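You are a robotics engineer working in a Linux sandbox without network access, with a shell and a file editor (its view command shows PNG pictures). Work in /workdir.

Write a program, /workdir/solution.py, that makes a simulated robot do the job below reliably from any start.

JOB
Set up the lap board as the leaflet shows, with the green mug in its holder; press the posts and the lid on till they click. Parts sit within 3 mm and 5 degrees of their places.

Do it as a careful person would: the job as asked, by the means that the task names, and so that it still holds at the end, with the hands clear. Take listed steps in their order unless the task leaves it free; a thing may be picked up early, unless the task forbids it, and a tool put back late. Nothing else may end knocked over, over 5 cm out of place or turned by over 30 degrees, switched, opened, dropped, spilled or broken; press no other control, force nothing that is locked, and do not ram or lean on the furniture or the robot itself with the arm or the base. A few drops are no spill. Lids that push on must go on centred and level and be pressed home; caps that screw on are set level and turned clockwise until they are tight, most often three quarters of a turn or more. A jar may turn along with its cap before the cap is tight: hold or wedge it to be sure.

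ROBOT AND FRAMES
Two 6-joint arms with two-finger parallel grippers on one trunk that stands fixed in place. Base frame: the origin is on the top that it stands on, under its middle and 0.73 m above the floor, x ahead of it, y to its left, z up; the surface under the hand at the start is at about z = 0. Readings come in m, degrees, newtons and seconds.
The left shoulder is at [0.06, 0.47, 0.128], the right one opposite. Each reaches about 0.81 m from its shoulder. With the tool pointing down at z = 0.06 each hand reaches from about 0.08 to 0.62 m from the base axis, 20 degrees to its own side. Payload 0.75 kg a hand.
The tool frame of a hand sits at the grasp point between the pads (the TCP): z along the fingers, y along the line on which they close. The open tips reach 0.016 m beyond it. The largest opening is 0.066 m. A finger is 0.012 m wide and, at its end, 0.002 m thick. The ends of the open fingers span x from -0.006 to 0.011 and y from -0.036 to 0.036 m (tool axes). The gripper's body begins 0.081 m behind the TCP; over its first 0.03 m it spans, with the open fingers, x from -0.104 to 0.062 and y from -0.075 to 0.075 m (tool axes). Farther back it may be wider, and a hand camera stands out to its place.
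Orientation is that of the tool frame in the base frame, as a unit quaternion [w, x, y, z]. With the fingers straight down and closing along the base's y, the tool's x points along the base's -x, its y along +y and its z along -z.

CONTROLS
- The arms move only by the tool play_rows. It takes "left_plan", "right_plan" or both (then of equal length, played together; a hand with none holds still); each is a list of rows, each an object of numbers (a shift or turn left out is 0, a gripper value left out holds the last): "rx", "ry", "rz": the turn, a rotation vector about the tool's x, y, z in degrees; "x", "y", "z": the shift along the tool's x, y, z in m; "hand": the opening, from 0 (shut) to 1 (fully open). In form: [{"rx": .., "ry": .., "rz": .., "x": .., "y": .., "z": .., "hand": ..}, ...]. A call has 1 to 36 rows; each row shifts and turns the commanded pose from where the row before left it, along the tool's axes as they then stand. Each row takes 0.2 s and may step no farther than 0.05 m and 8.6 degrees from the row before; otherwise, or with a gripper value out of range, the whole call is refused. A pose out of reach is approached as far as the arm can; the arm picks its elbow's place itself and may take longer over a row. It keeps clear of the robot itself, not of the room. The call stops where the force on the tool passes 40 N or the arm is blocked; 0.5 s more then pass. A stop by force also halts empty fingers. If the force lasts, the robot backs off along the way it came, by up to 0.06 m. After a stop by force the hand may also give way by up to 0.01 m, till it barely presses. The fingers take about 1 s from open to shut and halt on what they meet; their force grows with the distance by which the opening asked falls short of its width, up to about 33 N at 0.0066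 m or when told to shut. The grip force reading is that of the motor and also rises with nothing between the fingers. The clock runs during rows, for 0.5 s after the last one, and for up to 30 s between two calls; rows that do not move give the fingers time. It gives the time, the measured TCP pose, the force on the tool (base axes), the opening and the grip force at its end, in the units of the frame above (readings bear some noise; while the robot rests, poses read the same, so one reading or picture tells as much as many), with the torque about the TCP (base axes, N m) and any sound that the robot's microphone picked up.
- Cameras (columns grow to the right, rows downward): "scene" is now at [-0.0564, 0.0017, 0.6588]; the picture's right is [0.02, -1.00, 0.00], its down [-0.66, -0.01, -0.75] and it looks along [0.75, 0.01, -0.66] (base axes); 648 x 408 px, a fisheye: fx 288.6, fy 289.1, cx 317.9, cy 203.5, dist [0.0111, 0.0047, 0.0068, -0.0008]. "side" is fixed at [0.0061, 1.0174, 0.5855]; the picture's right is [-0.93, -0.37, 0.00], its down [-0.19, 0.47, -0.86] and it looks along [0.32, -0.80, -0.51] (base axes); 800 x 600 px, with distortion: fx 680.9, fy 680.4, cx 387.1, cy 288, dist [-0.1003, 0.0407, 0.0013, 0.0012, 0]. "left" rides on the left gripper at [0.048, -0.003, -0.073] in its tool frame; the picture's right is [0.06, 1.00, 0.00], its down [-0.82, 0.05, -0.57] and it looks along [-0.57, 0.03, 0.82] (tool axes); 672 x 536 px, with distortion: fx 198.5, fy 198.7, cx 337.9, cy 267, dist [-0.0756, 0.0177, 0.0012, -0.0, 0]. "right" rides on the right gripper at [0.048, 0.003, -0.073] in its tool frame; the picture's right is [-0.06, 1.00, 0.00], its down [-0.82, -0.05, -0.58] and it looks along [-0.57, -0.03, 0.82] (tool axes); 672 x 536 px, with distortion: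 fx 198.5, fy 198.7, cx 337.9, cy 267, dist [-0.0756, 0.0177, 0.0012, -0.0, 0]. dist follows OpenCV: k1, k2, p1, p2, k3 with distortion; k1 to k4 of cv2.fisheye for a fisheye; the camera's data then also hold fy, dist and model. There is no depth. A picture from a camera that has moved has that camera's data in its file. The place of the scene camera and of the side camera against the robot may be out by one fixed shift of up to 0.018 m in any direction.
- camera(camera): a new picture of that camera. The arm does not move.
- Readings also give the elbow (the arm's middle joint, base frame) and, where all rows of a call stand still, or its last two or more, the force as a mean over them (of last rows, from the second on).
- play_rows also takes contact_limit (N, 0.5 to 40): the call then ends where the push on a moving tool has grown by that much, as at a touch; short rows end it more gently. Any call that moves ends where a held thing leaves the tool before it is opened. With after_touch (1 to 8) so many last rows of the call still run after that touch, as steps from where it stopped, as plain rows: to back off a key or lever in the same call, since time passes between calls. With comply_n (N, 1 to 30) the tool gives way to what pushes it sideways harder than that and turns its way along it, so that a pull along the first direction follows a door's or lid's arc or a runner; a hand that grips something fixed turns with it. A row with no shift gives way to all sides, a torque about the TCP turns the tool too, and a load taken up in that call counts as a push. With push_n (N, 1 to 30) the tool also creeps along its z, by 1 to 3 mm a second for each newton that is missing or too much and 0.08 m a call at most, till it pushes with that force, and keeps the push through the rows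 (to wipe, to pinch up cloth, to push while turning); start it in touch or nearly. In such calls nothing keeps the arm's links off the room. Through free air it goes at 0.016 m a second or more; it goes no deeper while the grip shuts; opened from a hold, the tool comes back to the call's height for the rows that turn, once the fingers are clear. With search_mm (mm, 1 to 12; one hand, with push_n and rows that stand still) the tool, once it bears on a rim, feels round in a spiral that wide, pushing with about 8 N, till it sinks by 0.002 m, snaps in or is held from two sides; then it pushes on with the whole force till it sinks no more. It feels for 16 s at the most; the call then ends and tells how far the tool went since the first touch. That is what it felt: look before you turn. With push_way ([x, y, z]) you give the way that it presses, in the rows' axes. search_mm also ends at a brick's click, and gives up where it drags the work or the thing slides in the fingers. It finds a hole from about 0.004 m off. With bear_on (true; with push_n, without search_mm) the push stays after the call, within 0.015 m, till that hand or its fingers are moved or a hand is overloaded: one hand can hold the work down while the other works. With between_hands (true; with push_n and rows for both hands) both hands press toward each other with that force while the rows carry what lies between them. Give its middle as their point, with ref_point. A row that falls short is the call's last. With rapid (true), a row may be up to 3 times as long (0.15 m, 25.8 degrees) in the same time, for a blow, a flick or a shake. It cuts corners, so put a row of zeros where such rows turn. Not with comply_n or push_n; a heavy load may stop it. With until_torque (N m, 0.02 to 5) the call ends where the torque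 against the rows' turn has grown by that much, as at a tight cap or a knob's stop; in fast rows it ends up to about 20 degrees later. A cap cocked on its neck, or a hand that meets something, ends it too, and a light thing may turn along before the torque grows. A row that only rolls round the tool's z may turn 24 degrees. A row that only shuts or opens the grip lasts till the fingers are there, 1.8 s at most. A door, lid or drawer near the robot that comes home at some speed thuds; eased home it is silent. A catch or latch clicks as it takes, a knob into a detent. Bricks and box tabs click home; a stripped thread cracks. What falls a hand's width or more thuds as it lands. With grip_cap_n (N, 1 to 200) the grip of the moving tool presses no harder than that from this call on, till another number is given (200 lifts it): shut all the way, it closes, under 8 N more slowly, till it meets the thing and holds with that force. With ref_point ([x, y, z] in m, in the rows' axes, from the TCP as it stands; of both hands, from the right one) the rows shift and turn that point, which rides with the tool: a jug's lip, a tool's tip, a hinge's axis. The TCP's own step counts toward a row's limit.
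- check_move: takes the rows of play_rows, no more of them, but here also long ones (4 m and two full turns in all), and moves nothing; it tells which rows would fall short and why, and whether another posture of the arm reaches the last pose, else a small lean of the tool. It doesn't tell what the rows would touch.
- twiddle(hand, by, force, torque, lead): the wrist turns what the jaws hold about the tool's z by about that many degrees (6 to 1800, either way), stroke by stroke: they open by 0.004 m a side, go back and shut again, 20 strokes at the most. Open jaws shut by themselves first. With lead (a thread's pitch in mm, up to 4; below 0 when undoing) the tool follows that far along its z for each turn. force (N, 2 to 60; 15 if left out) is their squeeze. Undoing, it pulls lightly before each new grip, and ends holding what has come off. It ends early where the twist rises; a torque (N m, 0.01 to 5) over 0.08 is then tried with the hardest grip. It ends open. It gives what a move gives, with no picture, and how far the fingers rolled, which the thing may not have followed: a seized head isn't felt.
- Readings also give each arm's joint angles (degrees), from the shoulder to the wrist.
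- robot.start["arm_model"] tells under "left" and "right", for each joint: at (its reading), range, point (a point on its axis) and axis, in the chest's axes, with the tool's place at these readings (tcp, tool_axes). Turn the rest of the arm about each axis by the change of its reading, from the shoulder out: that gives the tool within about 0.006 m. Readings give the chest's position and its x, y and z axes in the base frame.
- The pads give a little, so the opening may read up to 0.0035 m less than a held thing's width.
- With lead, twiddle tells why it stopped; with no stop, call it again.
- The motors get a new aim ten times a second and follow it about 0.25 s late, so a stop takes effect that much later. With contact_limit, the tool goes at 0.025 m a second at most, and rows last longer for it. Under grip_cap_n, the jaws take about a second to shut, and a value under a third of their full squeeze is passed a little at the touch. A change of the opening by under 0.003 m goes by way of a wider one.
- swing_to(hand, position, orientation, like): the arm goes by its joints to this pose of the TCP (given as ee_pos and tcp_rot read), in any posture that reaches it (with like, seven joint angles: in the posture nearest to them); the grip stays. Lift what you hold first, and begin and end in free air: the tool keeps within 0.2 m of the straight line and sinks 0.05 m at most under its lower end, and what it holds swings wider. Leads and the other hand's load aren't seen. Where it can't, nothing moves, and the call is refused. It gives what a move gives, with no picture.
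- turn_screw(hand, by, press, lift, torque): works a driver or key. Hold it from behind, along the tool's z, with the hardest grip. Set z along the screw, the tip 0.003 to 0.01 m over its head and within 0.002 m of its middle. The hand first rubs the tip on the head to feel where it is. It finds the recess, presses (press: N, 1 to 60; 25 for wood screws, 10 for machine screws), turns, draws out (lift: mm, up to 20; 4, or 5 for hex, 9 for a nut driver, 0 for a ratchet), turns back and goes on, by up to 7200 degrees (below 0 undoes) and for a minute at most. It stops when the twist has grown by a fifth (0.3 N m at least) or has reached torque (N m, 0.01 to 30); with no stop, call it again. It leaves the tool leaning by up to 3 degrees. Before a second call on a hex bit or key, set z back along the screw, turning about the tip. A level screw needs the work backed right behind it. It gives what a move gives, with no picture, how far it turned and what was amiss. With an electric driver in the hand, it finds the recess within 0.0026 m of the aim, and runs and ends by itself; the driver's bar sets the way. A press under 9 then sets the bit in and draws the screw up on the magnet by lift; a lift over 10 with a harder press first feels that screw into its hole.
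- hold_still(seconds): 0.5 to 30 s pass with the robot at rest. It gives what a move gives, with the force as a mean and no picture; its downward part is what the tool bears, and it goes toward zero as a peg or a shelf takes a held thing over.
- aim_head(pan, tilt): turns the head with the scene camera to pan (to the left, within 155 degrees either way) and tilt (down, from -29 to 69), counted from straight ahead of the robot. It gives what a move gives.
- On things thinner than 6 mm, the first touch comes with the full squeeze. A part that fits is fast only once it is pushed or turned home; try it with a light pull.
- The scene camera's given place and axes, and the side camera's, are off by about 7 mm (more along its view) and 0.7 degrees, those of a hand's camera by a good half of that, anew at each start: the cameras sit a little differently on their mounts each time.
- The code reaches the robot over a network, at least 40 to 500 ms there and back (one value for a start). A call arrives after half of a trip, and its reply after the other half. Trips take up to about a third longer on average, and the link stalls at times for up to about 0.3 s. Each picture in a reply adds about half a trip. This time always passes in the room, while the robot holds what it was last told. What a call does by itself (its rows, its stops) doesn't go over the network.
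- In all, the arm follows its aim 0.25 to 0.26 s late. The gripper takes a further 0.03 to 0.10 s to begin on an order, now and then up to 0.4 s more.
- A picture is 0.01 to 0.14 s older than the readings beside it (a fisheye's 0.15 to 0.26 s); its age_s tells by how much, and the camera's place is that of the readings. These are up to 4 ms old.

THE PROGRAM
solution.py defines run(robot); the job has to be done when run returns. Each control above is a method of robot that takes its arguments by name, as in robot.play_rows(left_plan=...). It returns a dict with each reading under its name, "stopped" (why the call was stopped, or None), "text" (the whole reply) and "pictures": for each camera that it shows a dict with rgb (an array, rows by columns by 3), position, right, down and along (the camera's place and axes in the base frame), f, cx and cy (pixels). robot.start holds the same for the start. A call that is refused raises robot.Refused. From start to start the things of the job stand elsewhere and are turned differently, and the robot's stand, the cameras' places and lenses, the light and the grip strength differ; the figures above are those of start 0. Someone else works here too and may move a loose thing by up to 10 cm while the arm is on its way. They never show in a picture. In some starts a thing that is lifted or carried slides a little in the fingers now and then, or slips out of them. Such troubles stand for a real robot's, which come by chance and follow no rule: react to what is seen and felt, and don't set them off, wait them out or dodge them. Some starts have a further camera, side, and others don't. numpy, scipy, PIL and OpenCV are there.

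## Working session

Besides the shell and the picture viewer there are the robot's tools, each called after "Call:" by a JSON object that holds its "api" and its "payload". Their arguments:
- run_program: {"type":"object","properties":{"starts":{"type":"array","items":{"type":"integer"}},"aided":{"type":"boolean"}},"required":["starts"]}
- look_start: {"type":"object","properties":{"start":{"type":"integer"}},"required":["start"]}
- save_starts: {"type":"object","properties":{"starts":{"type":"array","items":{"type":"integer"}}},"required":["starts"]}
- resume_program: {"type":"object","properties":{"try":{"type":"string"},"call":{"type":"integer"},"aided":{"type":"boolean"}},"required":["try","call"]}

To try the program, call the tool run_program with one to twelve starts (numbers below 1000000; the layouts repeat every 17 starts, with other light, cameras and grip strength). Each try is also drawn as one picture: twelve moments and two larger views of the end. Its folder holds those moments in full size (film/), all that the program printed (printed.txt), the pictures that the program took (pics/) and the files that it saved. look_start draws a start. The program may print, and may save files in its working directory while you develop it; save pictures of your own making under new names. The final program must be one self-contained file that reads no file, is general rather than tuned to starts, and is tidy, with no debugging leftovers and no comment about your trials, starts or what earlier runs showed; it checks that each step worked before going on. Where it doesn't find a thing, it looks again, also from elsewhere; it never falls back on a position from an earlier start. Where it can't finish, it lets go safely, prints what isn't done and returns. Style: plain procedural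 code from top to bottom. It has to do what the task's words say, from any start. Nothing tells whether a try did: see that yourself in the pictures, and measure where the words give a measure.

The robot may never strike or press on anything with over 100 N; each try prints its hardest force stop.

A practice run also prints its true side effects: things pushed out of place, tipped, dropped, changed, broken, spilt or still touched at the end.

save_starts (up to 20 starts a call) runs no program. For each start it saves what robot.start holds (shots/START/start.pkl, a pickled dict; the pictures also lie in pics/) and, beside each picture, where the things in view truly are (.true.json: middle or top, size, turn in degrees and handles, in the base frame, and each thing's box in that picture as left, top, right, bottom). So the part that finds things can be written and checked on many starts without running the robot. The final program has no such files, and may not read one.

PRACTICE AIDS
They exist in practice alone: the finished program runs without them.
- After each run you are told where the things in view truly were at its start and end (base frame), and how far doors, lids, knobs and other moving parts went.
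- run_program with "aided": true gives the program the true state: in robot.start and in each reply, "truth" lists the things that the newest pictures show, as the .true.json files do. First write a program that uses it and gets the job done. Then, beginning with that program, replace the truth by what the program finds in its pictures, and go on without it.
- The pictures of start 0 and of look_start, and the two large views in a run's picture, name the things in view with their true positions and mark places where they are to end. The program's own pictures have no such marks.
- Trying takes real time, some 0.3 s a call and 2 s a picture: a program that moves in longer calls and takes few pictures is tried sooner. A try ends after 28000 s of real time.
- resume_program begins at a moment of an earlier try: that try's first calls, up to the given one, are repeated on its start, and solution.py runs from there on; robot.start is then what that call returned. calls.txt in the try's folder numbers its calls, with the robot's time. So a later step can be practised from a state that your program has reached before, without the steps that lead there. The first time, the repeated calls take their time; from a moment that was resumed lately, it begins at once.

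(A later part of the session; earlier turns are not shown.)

```bash
cd /workdir; cut -c1-200 runs/004_start4/printed.txt | head -60
```

```text
go t=1.2 p [ 0.3883 -0.4616  0.2929] err mm [-1.7 -1.6 -7.1] deg [-0.11  0.69  0.  ] F [-0.7, -0.5, -2.0] open 0.0661 0.1 stop None []
go t=4.1 p [ 0.3273 -0.1544  0.2943] err mm [-2.7 -4.4 -5.7] deg [-1.19  0.12 -0.07] F [-1.3, -2.9, -1.2] open 0.0661 0.0 stop None []
go t=5.9 p [ 0.4873 -0.1525  0.2174] err mm [-2.7 -2.5 -2.6] deg [-1.23  0.31  0.19] F [-2.6, -2.8, 1.0] open 0.0661 0.0 stop None []
go t=7.3 p [ 0.4586 -0.1512  0.1452] err mm [ 3.6 -1.2  5.2] deg [-0.26 -0.57 -0.25] F [0.4, 0.0, 1.3] open 0.0661 0.0 stop None []
go t=10.5 p [ 0.3022 -0.1543  0.1967] err mm [ 2.2 -4.3 -3.3] deg [-0.84 -0.64 -0.82] F [-1.9, -2.8, -1.5] open 0.0661 0.1 stop None []
board t=12.3 p [ 0.1987 -0.0324  0.1677] err mm [ 2.7 -4.4 -6.3] deg [-1.17 -0.72 -0.56] F [-1.7, -4.3, -1.8] open 0.0661 0.0 stop None []
board t=14.1 p [ 0.1979 -0.1289  0.0781] err mm [ 1.9 -0.9 -5.9] deg [-1.59 -0.52  0.24] F [0.9, 2.1, -0.6] open 0.0661 0.0 stop None []
board t=17.6 p [ 0.1985 -0.1299  0.0774] err mm [ 2.5 -1.9 -6.6] deg [-1.56 -0.65  0.66] F [0.6, 0.0, 0.0] open 0.0661 0.1 stop None []
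board t=21.4 p [ 0.1982 -0.1292  0.0773] err mm [ 2.2 -1.2 -6.7] deg [-1.31 -0.63  0.55] F [0.2, 0.7, -0.4] open 0.0661 0.1 stop None []
board t=27.7 p [ 0.1979 -0.1316  0.1134] err mm [  1.9  -3.6 -10.6] deg [-2.13 -0.34 -0.17] F [-0.5, 1.2, -0.9] open 0.0661 0.1 stop None []
board t=31.3 p [ 0.1992 -0.128   0.0845] err mm [3.2 0.  0.5] deg [-0.39 -0.96 -0.25] F [-0.1, 1.1, 0.8] open 0.0661 0.2 stop None []
board t=34.9 p [ 0.1987 -0.1289  0.082 ] err mm [ 2.7 -0.9 -2. ] deg [-0.65 -0.79 -0.16] F [-0.5, -1.1, -0.2] open 0.0661 0.1 stop None []
board t=40.9 p [ 0.2025 -0.0336  0.0777] err mm [ 6.5 -5.6 -6.3] deg [-1.13 -0.98  0.27] F [0.0, -3.3, -0.9] open 0.0661 0.1 stop None []
board t=42.5 p [0.2026 0.067  0.075 ] err mm [ 6.6 -5.  -9. ] deg [-1.32 -0.74 -0.71] F [-1.0, -5.5, -0.8] open 0.0661 0.1 stop None []
board t=44.3 p [0.1952 0.0413 0.0717] err mm [  6.4  -2.  -15.7] deg [-2.2  -0.39 -0.2 ] F [1.7, 4.3, -0.5] open 0.0661 0.0 stop None []
board t=45.9 p [0.1866 0.0087 0.0746] err mm [  6.1  -1.6 -13. ] deg [-2.26 -0.61 -0.35] F [2.1, 3.0, -1.7] open 0.0661 0.0 stop None []
go t=48.3 p [ 0.1999 -0.152   0.1384] err mm [ -0.1  -2.  -11.6] deg [-1.62 -0.41  0.51] F [0.5, 0.3, -1.2] open 0.0661 0.2 stop None []
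lid t=50.1 p [ 0.1446 -0.2977  0.1151] err mm [ 2.6  3.3 -0.9] deg [-0.56 -0.86  0.  ] F [0.8, 1.8, 0.6] open 0.0661 0.0 stop None []
lid t=51.3 p [ 0.1452 -0.3017  0.0632] err mm [ 3.2 -0.7  2.2] deg [-0.25 -0.94  0.1 ] F [-0.4, 0.5, 1.0] open 0.0661 0.2 stop None []
lid t=57.1 p [ 0.1552 -0.2567  0.0632] err mm [ 3.2 -5.7 -2.8] deg [-0.89 -0.73 -0.08] F [0.1, -1.9, 0.1] open 0.0661 0.1 stop None []
lid t=58.3 p [ 0.174  -0.208   0.0482] err mm [ 2.  -7.  -2.8] deg [-1.22 -0.57 -0.16] F [-0.6, -2.2, 0.0] open 0.0661 0.0 stop None []
go t=64.0 p [ 0.1517 -0.2494  0.2926] err mm [ 1.7  0.6 -7.4] deg [-1.62 -0.41 -0.77] F [0.0, -0.2, -2.0] open 0.0661 0.0 stop None []
go t=66.7 p [ 0.2961 -0.4701  0.2991] err mm [-3.9 -0.1 -0.9] deg [ 0.    0.23 -0.11] F [-2.0, 0.7, -2.5] open 0.0661 0.1 stop None []
board t=69.9 p [ 0.1973 -0.0269  0.1727] err mm [ 1.3  1.1 -1.3] deg [ 0.69 -0.24  0.57] F [-1.3, 4.9, -1.9] open 0.066 0.1 stop None []
board t=71.7 p [0.1969 0.0685 0.0791] err mm [ 0.9 -3.5 -4.9] deg [ 0.75 -0.53 -0.06] F [0.4, -3.5, -1.1] open 0.066 0.0 stop None []
board t=75.3 p [0.1963 0.0709 0.0782] err mm [ 0.3 -1.1 -5.8] deg [ 0.7  -0.41  0.32] F [0.1, -3.3, -0.6] open 0.066 0.0 stop None []
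board t=78.8 p [0.1965 0.0721 0.0785] err mm [ 0.5  0.1 -5.5] deg [ 0.93 -0.45  0.57] F [1.4, -2.0, -0.5] open 0.066 0.0 stop None []
board t=85.1 p [0.195  0.0752 0.1145] err mm [-1.   3.2 -9.5] deg [ 1.56  0.01 -0.31] F [0.2, 0.6, -2.3] open 0.066 0.1 stop None []
board t=88.7 p [0.1972 0.0699 0.0885] err mm [ 1.2 -2.1  4.5] deg [-0.18 -0.59 -0.26] F [0.5, -1.0, 1.2] open 0.066 0.0 stop None []
board t=92.3 p [0.1972 0.0706 0.0843] err mm [ 1.2 -1.4  0.3] deg [-0.09 -0.57 -0.32] F [0.1, -1.9, 1.4] open 0.066 0.0 stop None []
board t=98.8 p [ 0.2003 -0.0249  0.0822] err mm [ 4.3  3.1 -1.8] deg [ 0.64 -0.49  0.99] F [-1.5, 4.7, 0.0] open 0.066 0.0 stop None []
board t=99.9 p [ 0.2004 -0.0856  0.0835] err mm [ 4.4  2.4 -0.5] deg [ 0.42 -0.77  0.84] F [-2.2, 7.5, -0.8] open 0.066 0.1 stop None []
board t=101.8 p [ 0.1947 -0.0979  0.0751] err mm [  5.3   1.3 -12.3] deg [ 1.69 -0.31  0.7 ] F [1.1, -6.2, -0.4] open 0.066 0.0 stop None []
board t=103.3 p [ 0.1867 -0.0661  0.0777] err mm [ 4.8 -0.2 -9.9] deg [ 1.41 -0.43  0.62] F [0.4, -3.6, -0.1] open 0.066 0.1 stop None []
no ik board
board t=105.7 p [0.1765 0.0742 0.062 ] err mm [ 0.5  2.2 -2. ] deg [ 0.39 -0.44  0.33] F [-0.5, 3.9, -0.6] open 0.066 0.1 stop None []
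small0 1 t=106.8 p [0.1768 0.0744 0.0622] err mm [-0.2  2.4 -1.8] deg [ 0.55 -0.41  0.33] F [-1.2, 1.7, -1.1] open 0.066 0.0 stop None []
small0 1 t=108.0 p [0.1774 0.0742 0.0624] err mm [-0.6  2.2 -1.6] deg [ 0.39 -0.44  0.33] F [-0.7, 1.9, 0.8] open 0.066 0.1 stop None []
small0 1 t=109.0 p [0.1778 0.0742 0.0625] err mm [-1.2  2.2 -1.5] deg [ 0.39 -0.44  0.33] F [-0.2, 2.5, 0.0] open 0.066 0.0 stop None []
small0 1 t=110.0 p [0.1792 0.0744 0.0622] err mm [-0.8  2.4 -1.8] deg [ 0.55 -0.41  0.33] F [-1.4, 2.5, -0.2] open 0.066 0.1 stop None []
small0 -1 t=111.0 p [0.1793 0.0741 0.0625] err mm [ 0.3  2.1 -1.5] deg [ 0.55 -0.41  0.33] F [-0.3, 3.3, 0.0] open 0.066 0.1 stop None []
small0 -1 t=112.0 p [0.1794 0.0739 0.0626] err mm [ 1.4  1.9 -1.4] deg [ 0.46 -0.34  0.33] F [-0.4, 1.3, 0.9] open 0.066 0.1 stop None []
small0 -1 t=113.0 p [0.1797 0.0738 0.0626] err mm [ 2.7  1.8 -1.4] deg [ 0.46 -0.34  0.33] F [-1.6, 2.4, -0.6] open 0.066 0.1 stop None []
small0 -1 t=114.0 p [0.1797 0.0737 0.0626] err mm [ 3.7  1.7 -1.4] deg [ 0.46 -0.34  0.33] F [-0.4, 1.8, 0.4] open 0.066 0.2 stop None []
small1 1 t=115.0 p [0.1795 0.0736 0.0626] err mm [ 3.5  0.6 -1.4] deg [ 0.46 -0.34  0.33] F [0.6, -1.1, 1.1] open 0.066 0.1 stop None []
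small1 1 t=116.0 p [0.1794 0.0736 0.0625] err mm [ 3.4 -0.4 -1.5] deg [ 0.46 -0.34  0.33] F [1.3, -1.8, 0.3] open 0.066 0.1 stop None []
small1 1 t=117.0 p [0.179  0.0746 0.0613] err mm [ 3.  -0.4 -2.7] deg [ 0.55 -0.41  0.26] F [0.5, -2.9, 1.0] open 0.066 0.2 stop None []
small1 1 t=118.2 p [0.1789 0.075  0.0609] err mm [ 2.9 -1.  -3.1] deg [ 0.55 -0.41  0.26] F [0.3, -2.7, -0.9] open 0.066 0.1 stop None []
small1 -1 t=119.2 p [0.1788 0.0751 0.0608] err mm [ 2.8  0.1 -3.2] deg [ 0.62 -0.32  0.26] F [1.2, -2.7, -0.3] open 0.066 0.1 stop None []
small1 -1 t=120.3 p [0.1788 0.0751 0.0608] err mm [ 2.8  1.1 -3.2] deg [ 0.62 -0.32  0.26] F [0.3, -0.3, 0.2] open 0.066 0.0 stop None []
small1 -1 t=121.3 p [0.1788 0.0751 0.0608] err mm [ 2.8  2.1 -3.2] deg [ 0.62 -0.32  0.26] F [-0.6, 0.5, -0.7] open 0.066 0.1 stop None []
small1 -1 t=122.3 p [0.1787 0.0751 0.0609] err mm [ 2.7  3.1 -3.1] deg [ 0.62 -0.32  0.26] F [0.2, 2.3, -0.8] open 0.066 0.0 stop None []
small2 1 t=123.3 p [0.1785 0.0757 0.061 ] err mm [ 2.5  3.7 -4. ] deg [ 0.78 -0.3   0.26] F [-0.6, 2.8, -1.5] open 0.066 0.1 stop None []
small2 1 t=124.5 p [0.1784 0.076  0.0612] err mm [ 2.4  4.  -4.8] deg [ 0.94 -0.28  0.26] F [0.1, 2.4, -1.2] open 0.066 0.0 stop None []
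small2 1 t=125.4 p [0.1782 0.0762 0.0618] err mm [ 2.2  4.2 -5.2] deg [ 1.01 -0.18  0.26] F [0.1, 2.5, 0.3] open 0.066 0.1 stop None []
small2 1 t=126.4 p [0.1782 0.0764 0.0621] err mm [ 2.2  4.4 -5.9] deg [ 1.1  -0.25  0.26] F [-0.3, 1.4, -1.3] open 0.066 0.0 stop None []
small2 -1 t=127.4 p [0.1782 0.0761 0.0623] err mm [ 2.2  4.1 -4.7] deg [ 1.01 -0.18  0.26] F [0.1, 1.9, -1.6] open 0.066 0.1 stop None []
small2 -1 t=128.4 p [0.1785 0.0754 0.0623] err mm [ 2.5  3.4 -3.7] deg [ 0.78 -0.3   0.26] F [-0.5, 0.3, -0.4] open 0.066 0.1 stop None []
small2 -1 t=129.7 p [0.1786 0.0749 0.0624] err mm [ 2.6  2.9 -2.6] deg [ 0.78 -0.3   0.26] F [0.6, 1.5, -0.3] open 0.066 0.0 stop None []
small2 -1 t=130.6 p [0.1788 0.0739 0.0626] err mm [ 2.8  1.9 -1.4] deg [ 0.46 -0.34  0.26] F [-0.9, 1.3, 0.3] open 0.066 0.0 stop None []
```

```bash
cd /workdir; cat > dev/mont.py <<'EOF'
import sys,cv2,numpy as np,os
def mont(files,out,cols=2,crop=None,scale=1,flip=False):
    ims=[]
    for f in files:
        a=cv2.imread(f) if isinstance(f,str) else f.copy()
        if crop: a=a[crop[1]:crop[3],crop[0]:crop[2]]
        if flip: a=a[::-1,::-1]
        a=cv2.resize(a,None,fx=scale,fy=scale,interpolation=cv2.INTER_CUBIC if scale>1 else cv2.INTER_AREA)
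        if isinstance(f,str): cv2.putText(a,os.path.basename(f)[:-4],(5,a.shape[0]-8),0,0.5,(0,255,255),1)
        ims.append(a)
    H=max(a.shape[0] for a in ims);W=max(a.shape[1] for a in ims)
    ims=[cv2.copyMakeBorder(a,0,H-a.shape[0],0,W-a.shape[1],0) for a in ims]
    while len(ims)%cols: ims.append(ims[0]*0)
    cv2.imwrite(out,np.vstack([np.hstack(ims[i:i+cols]) for i in range(0,len(ims),cols)]))
EOF
python3 -c "
import sys,glob; sys.path.insert(0,'dev')
from mont import *
F=sorted(glob.glob('runs/004_start4/pics/*.png'))[4:]
print(len(F),[os.path.basename(f)[:3] for f in F])
mont(F[:2],'tmp/a.png',2,scale=1.4,flip=True)
mont(F[2:14],'tmp/b.png',3,crop=(0,0,672,400))
mont(F[13:17],'tmp/c.png',2,crop=(160,0,520,330),scale=2)
mont(F[-16:],'tmp/d.png',4,crop=(160,70,520,400),scale=1.3)
"
```

```text
69 ['005', '007', '011', '013', '016', '018', '021', '023', '026', '029', '031', '033', '035', '039', '042', '045', '047', '053', '055', '058', '060', '063', '065', '068', '071', '073', '075', '077', '080', '082', '084', '086', '088', '090', '093', '095', '097', '099', '101', '103', '106', '108', '110', '112', '114', '116', '119', '121', '123', '125', '127', '129', '131', '135', '137', '139', '142', '144', '146', '148', '150', '153', '155', '157', '159', '161', '164', '166', '168']
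```

View /workdir/tmp/a.png

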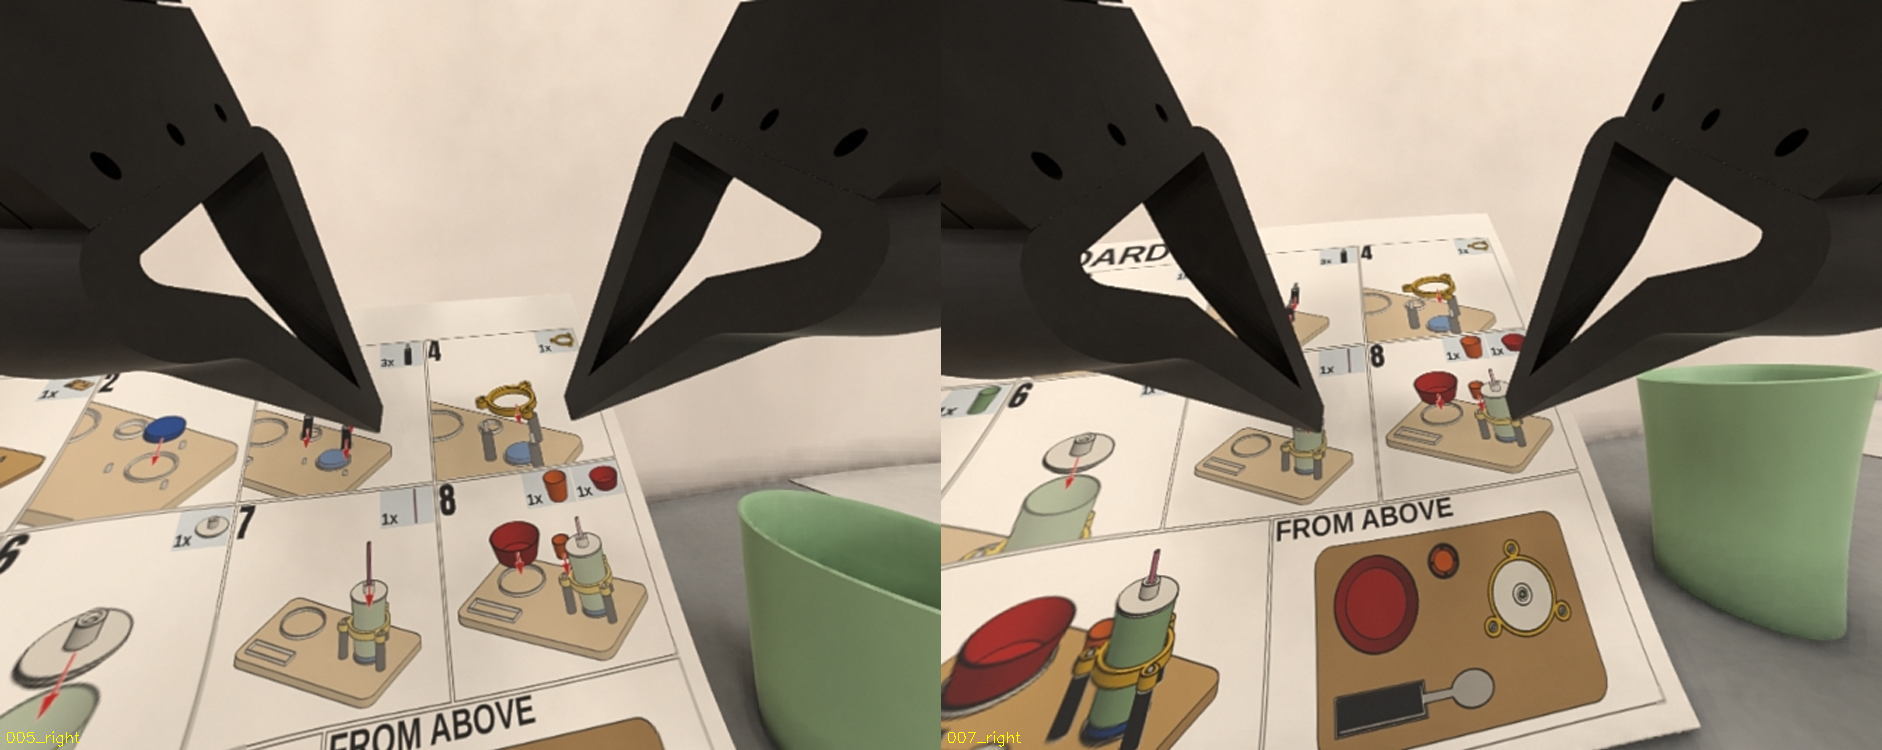

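View /workdir/tmp/b.png

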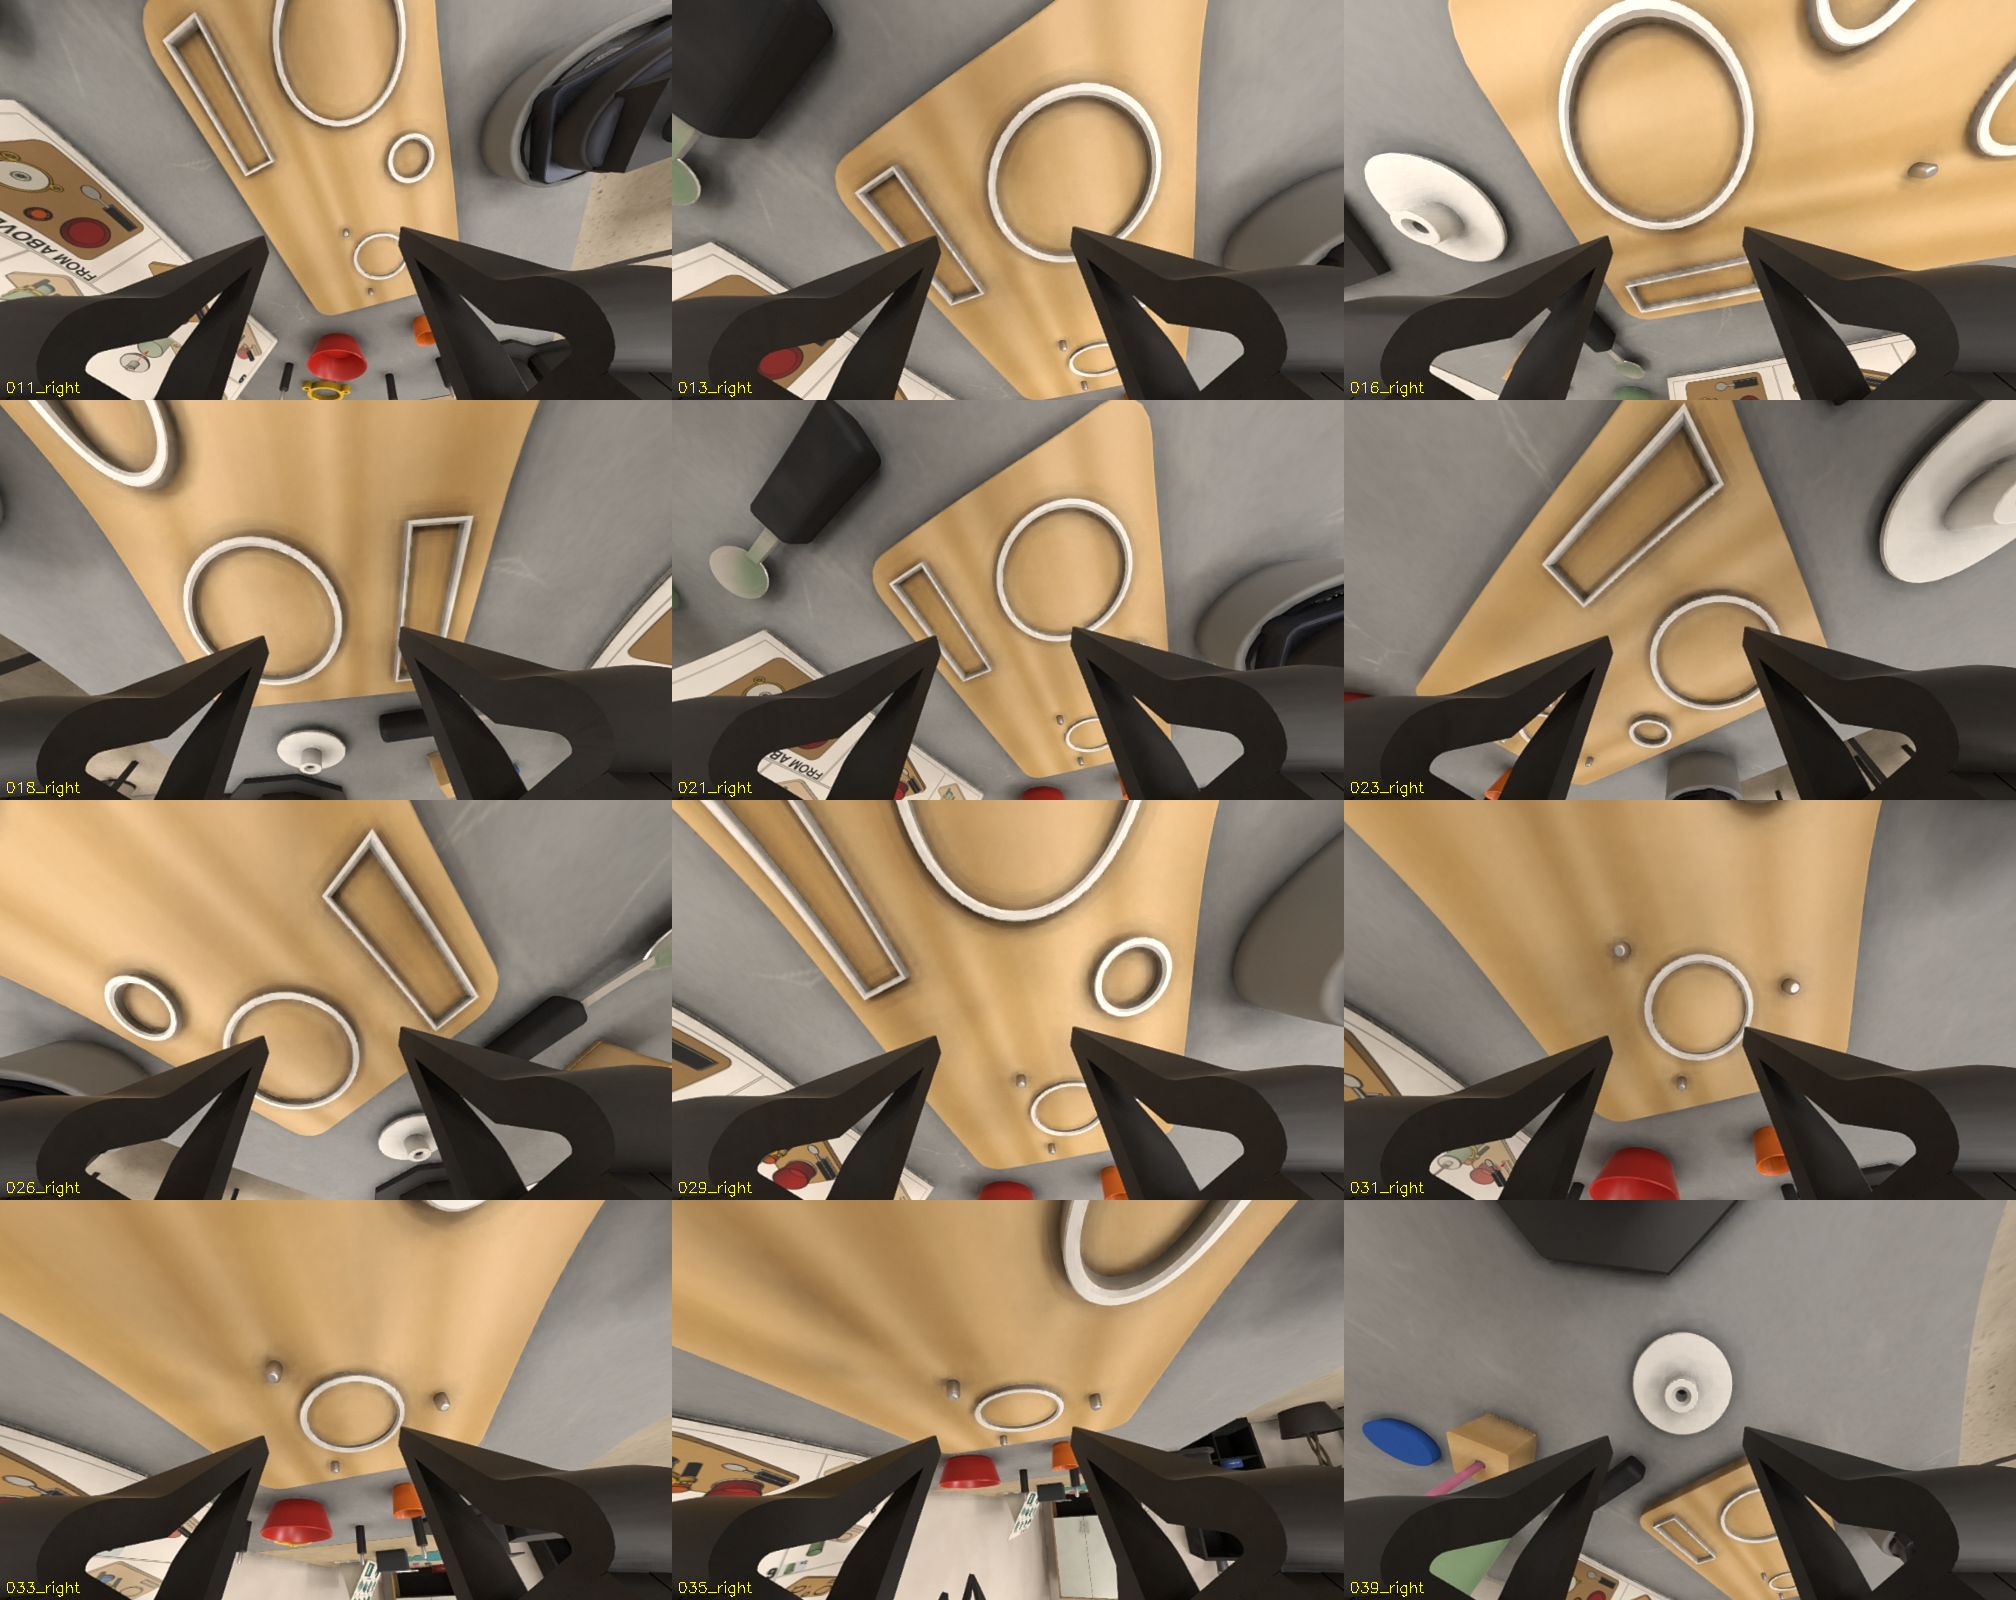

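View /workdir/tmp/c.png

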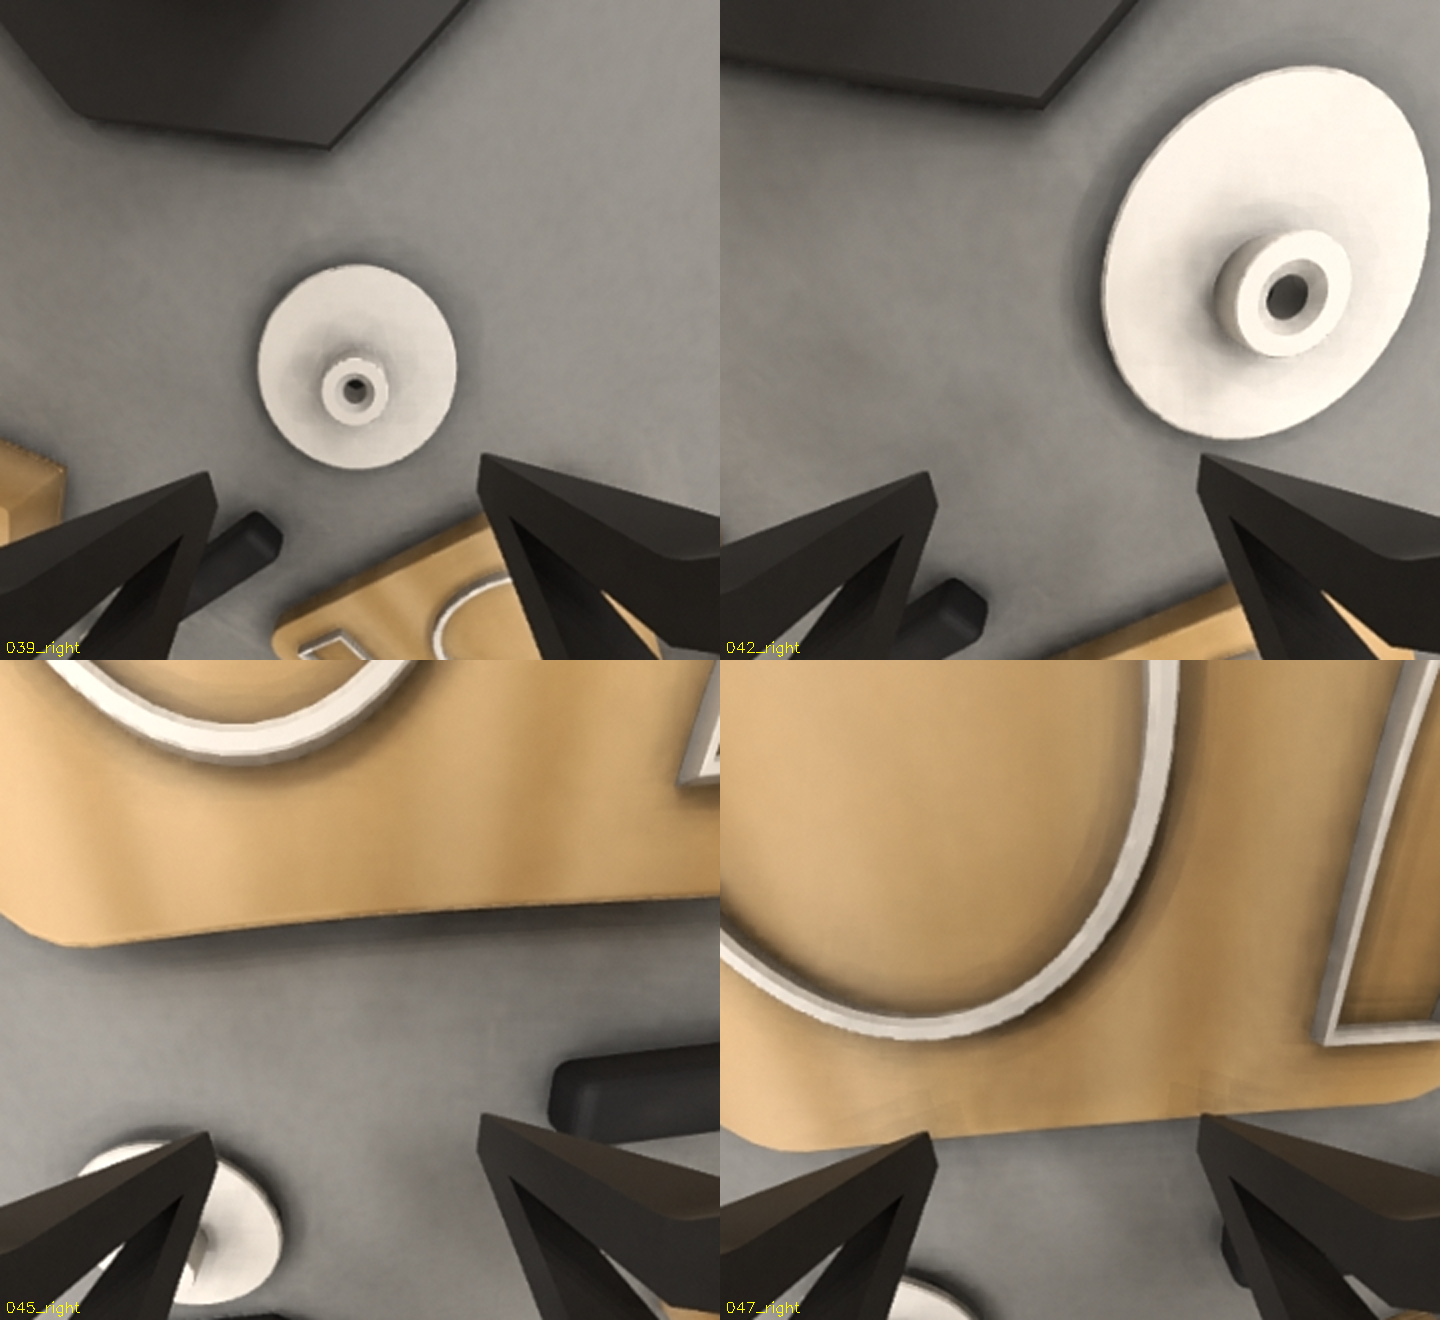

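View /workdir/tmp/d.png

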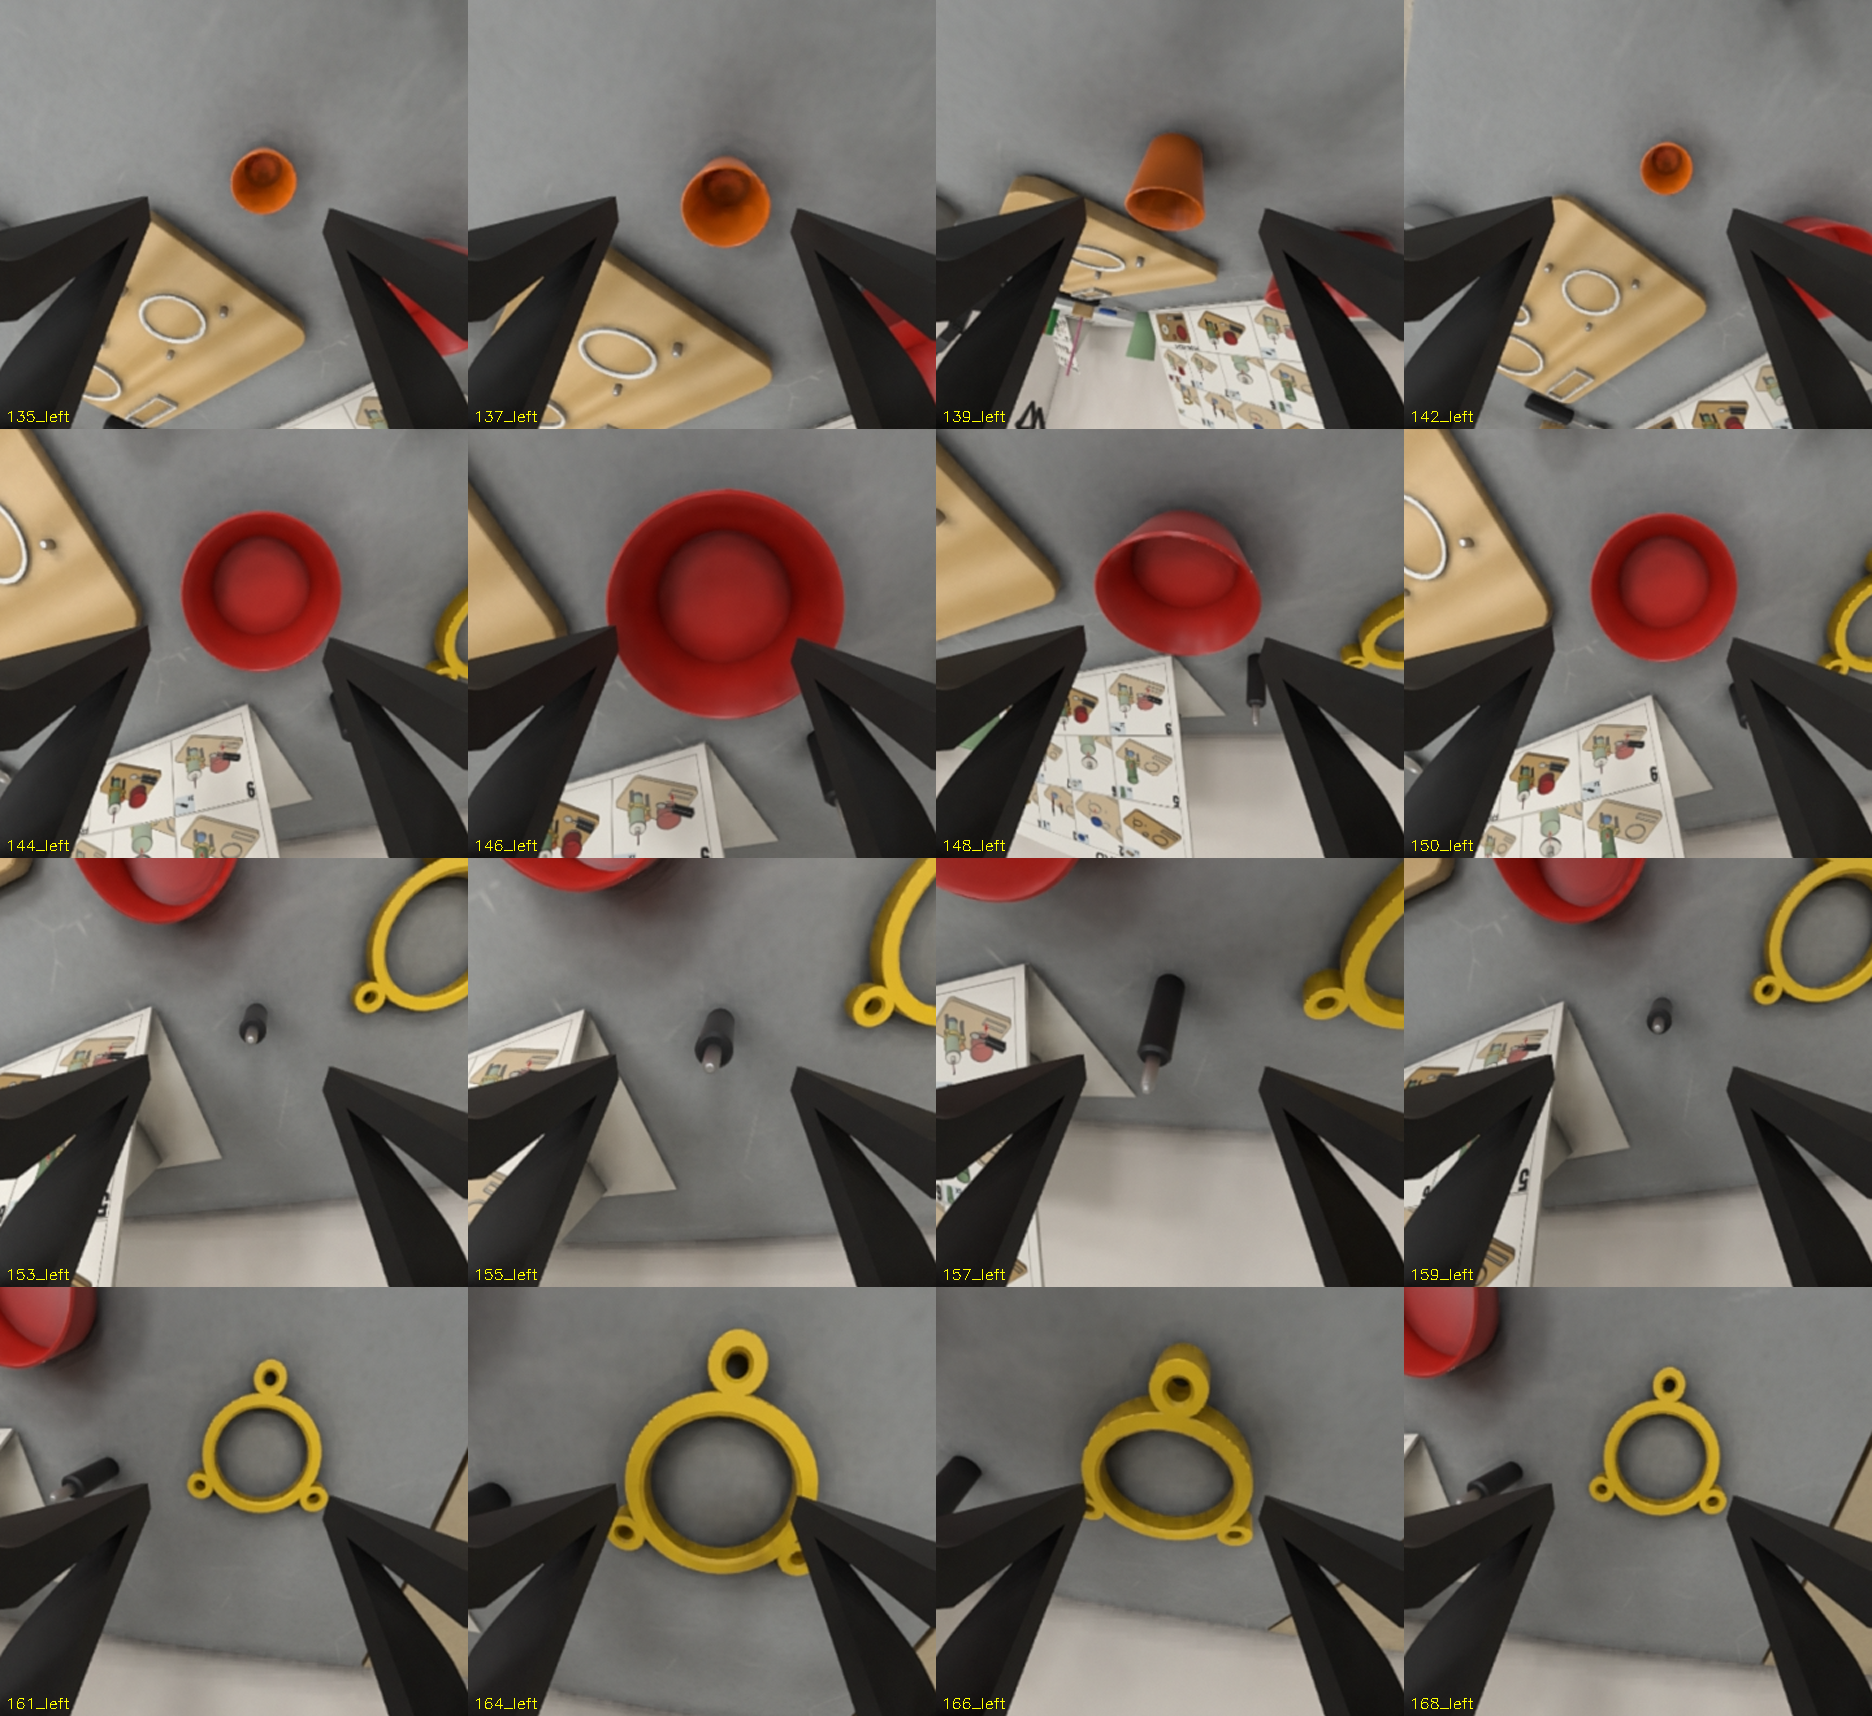

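```bash
cd /workdir; cat > dev/vlib.py <<'EOF'
import numpy as np, cv2, pickle
from scipy.spatial.transform import Rotation as Rot
def T_of(R, p):
    T = np.eye(4); T[:3, :3] = R; T[:3, 3] = p; return T
def inv(T):
    return T_of(T[:3, :3].T, -T[:3, :3].T @ T[:3, 3])
def ap(T, P): return P @ T[:3, :3].T + T[:3, 3]
def tw(v): return T_of(Rot.from_rotvec(v[3:]).as_matrix(), v[:3])
def untw(T): return np.r_[T[:3, 3], Rot.from_matrix(T[:3, :3]).as_rotvec()]
def flat(x, y, yaw, z=0): return tw(np.array([x, y, z, 0, 0, yaw], float))
def cam_T(pic):
    return T_of(Rot.from_matrix(np.array([pic['right'], pic['down'], pic['along']]).T).as_matrix(), pic['position'])
def project(pic, P):
    k = pic['dist']
    if pic['model'] == 'fisheye':
        r = np.hypot(P[..., 0], P[..., 1]) + 1e-12; t = np.arctan2(r, P[..., 2]); t2 = t * t
        s = t * (1 + t2 * (k[0] + t2 * (k[1] + t2 * (k[2] + t2 * k[3])))) / r
        u, v = P[..., 0] * s, P[..., 1] * s
    else:
        z = np.maximum(P[..., 2], 1e-4); x, y = P[..., 0] / z, P[..., 1] / z; r2 = np.minimum(x * x + y * y, 9)
        s = 1 + r2 * (k[0] + r2 * (k[1] + r2 * k[4]))
        u = x * s + 2 * k[2] * x * y + k[3] * (r2 + 2 * x * x); v = y * s + k[2] * (r2 + 2 * y * y) + 2 * k[3] * x * y
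    return np.stack([u * pic['f'] + pic['cx'], v * pic['fy'] + pic['cy']], -1)
def rectify(pic, T, xs, ys, z):
    X, Y = np.meshgrid(xs, ys); uv = project(pic, ap(T, np.stack([X, Y, X * 0 + z], -1))).astype(np.float32)
    return cv2.remap(pic['rgb'], uv[..., 0], uv[..., 1], cv2.INTER_CUBIC)
EOF
python3 -c "
import sys; sys.path.insert(0,'dev')
from vlib import *
s=pickle.load(open('shots/4/start.pkl','rb')); pic=s['pictures']['scene']
B=flat(0.196,-0.028,np.radians(86))
a=rectify(pic,inv(cam_T(pic))@B,np.arange(-0.2,0.2,0.0004),np.arange(0.13,-0.13,-0.0004),0.022)
cv2.imwrite('tmp/a.png',a[...,::-1])
from mont import *
d='runs/004_start4/pics/'
A=[cv2.imread(d+'029_right.png')[120:230,380:520],cv2.imread(d+'029_right.png')[110:220,130:270],cv2.imread(d+'080_left.png')[60:170,250:390],cv2.imread(d+'035_right.png')[150:260,250:390],cv2.imread(d+'035_right.png')[10:120,370:510],cv2.imread(d+'016_right.png')[100:210,532:672]]
mont(A,'tmp/b.png',3,scale=4)
"
```

```text
(no output)
```

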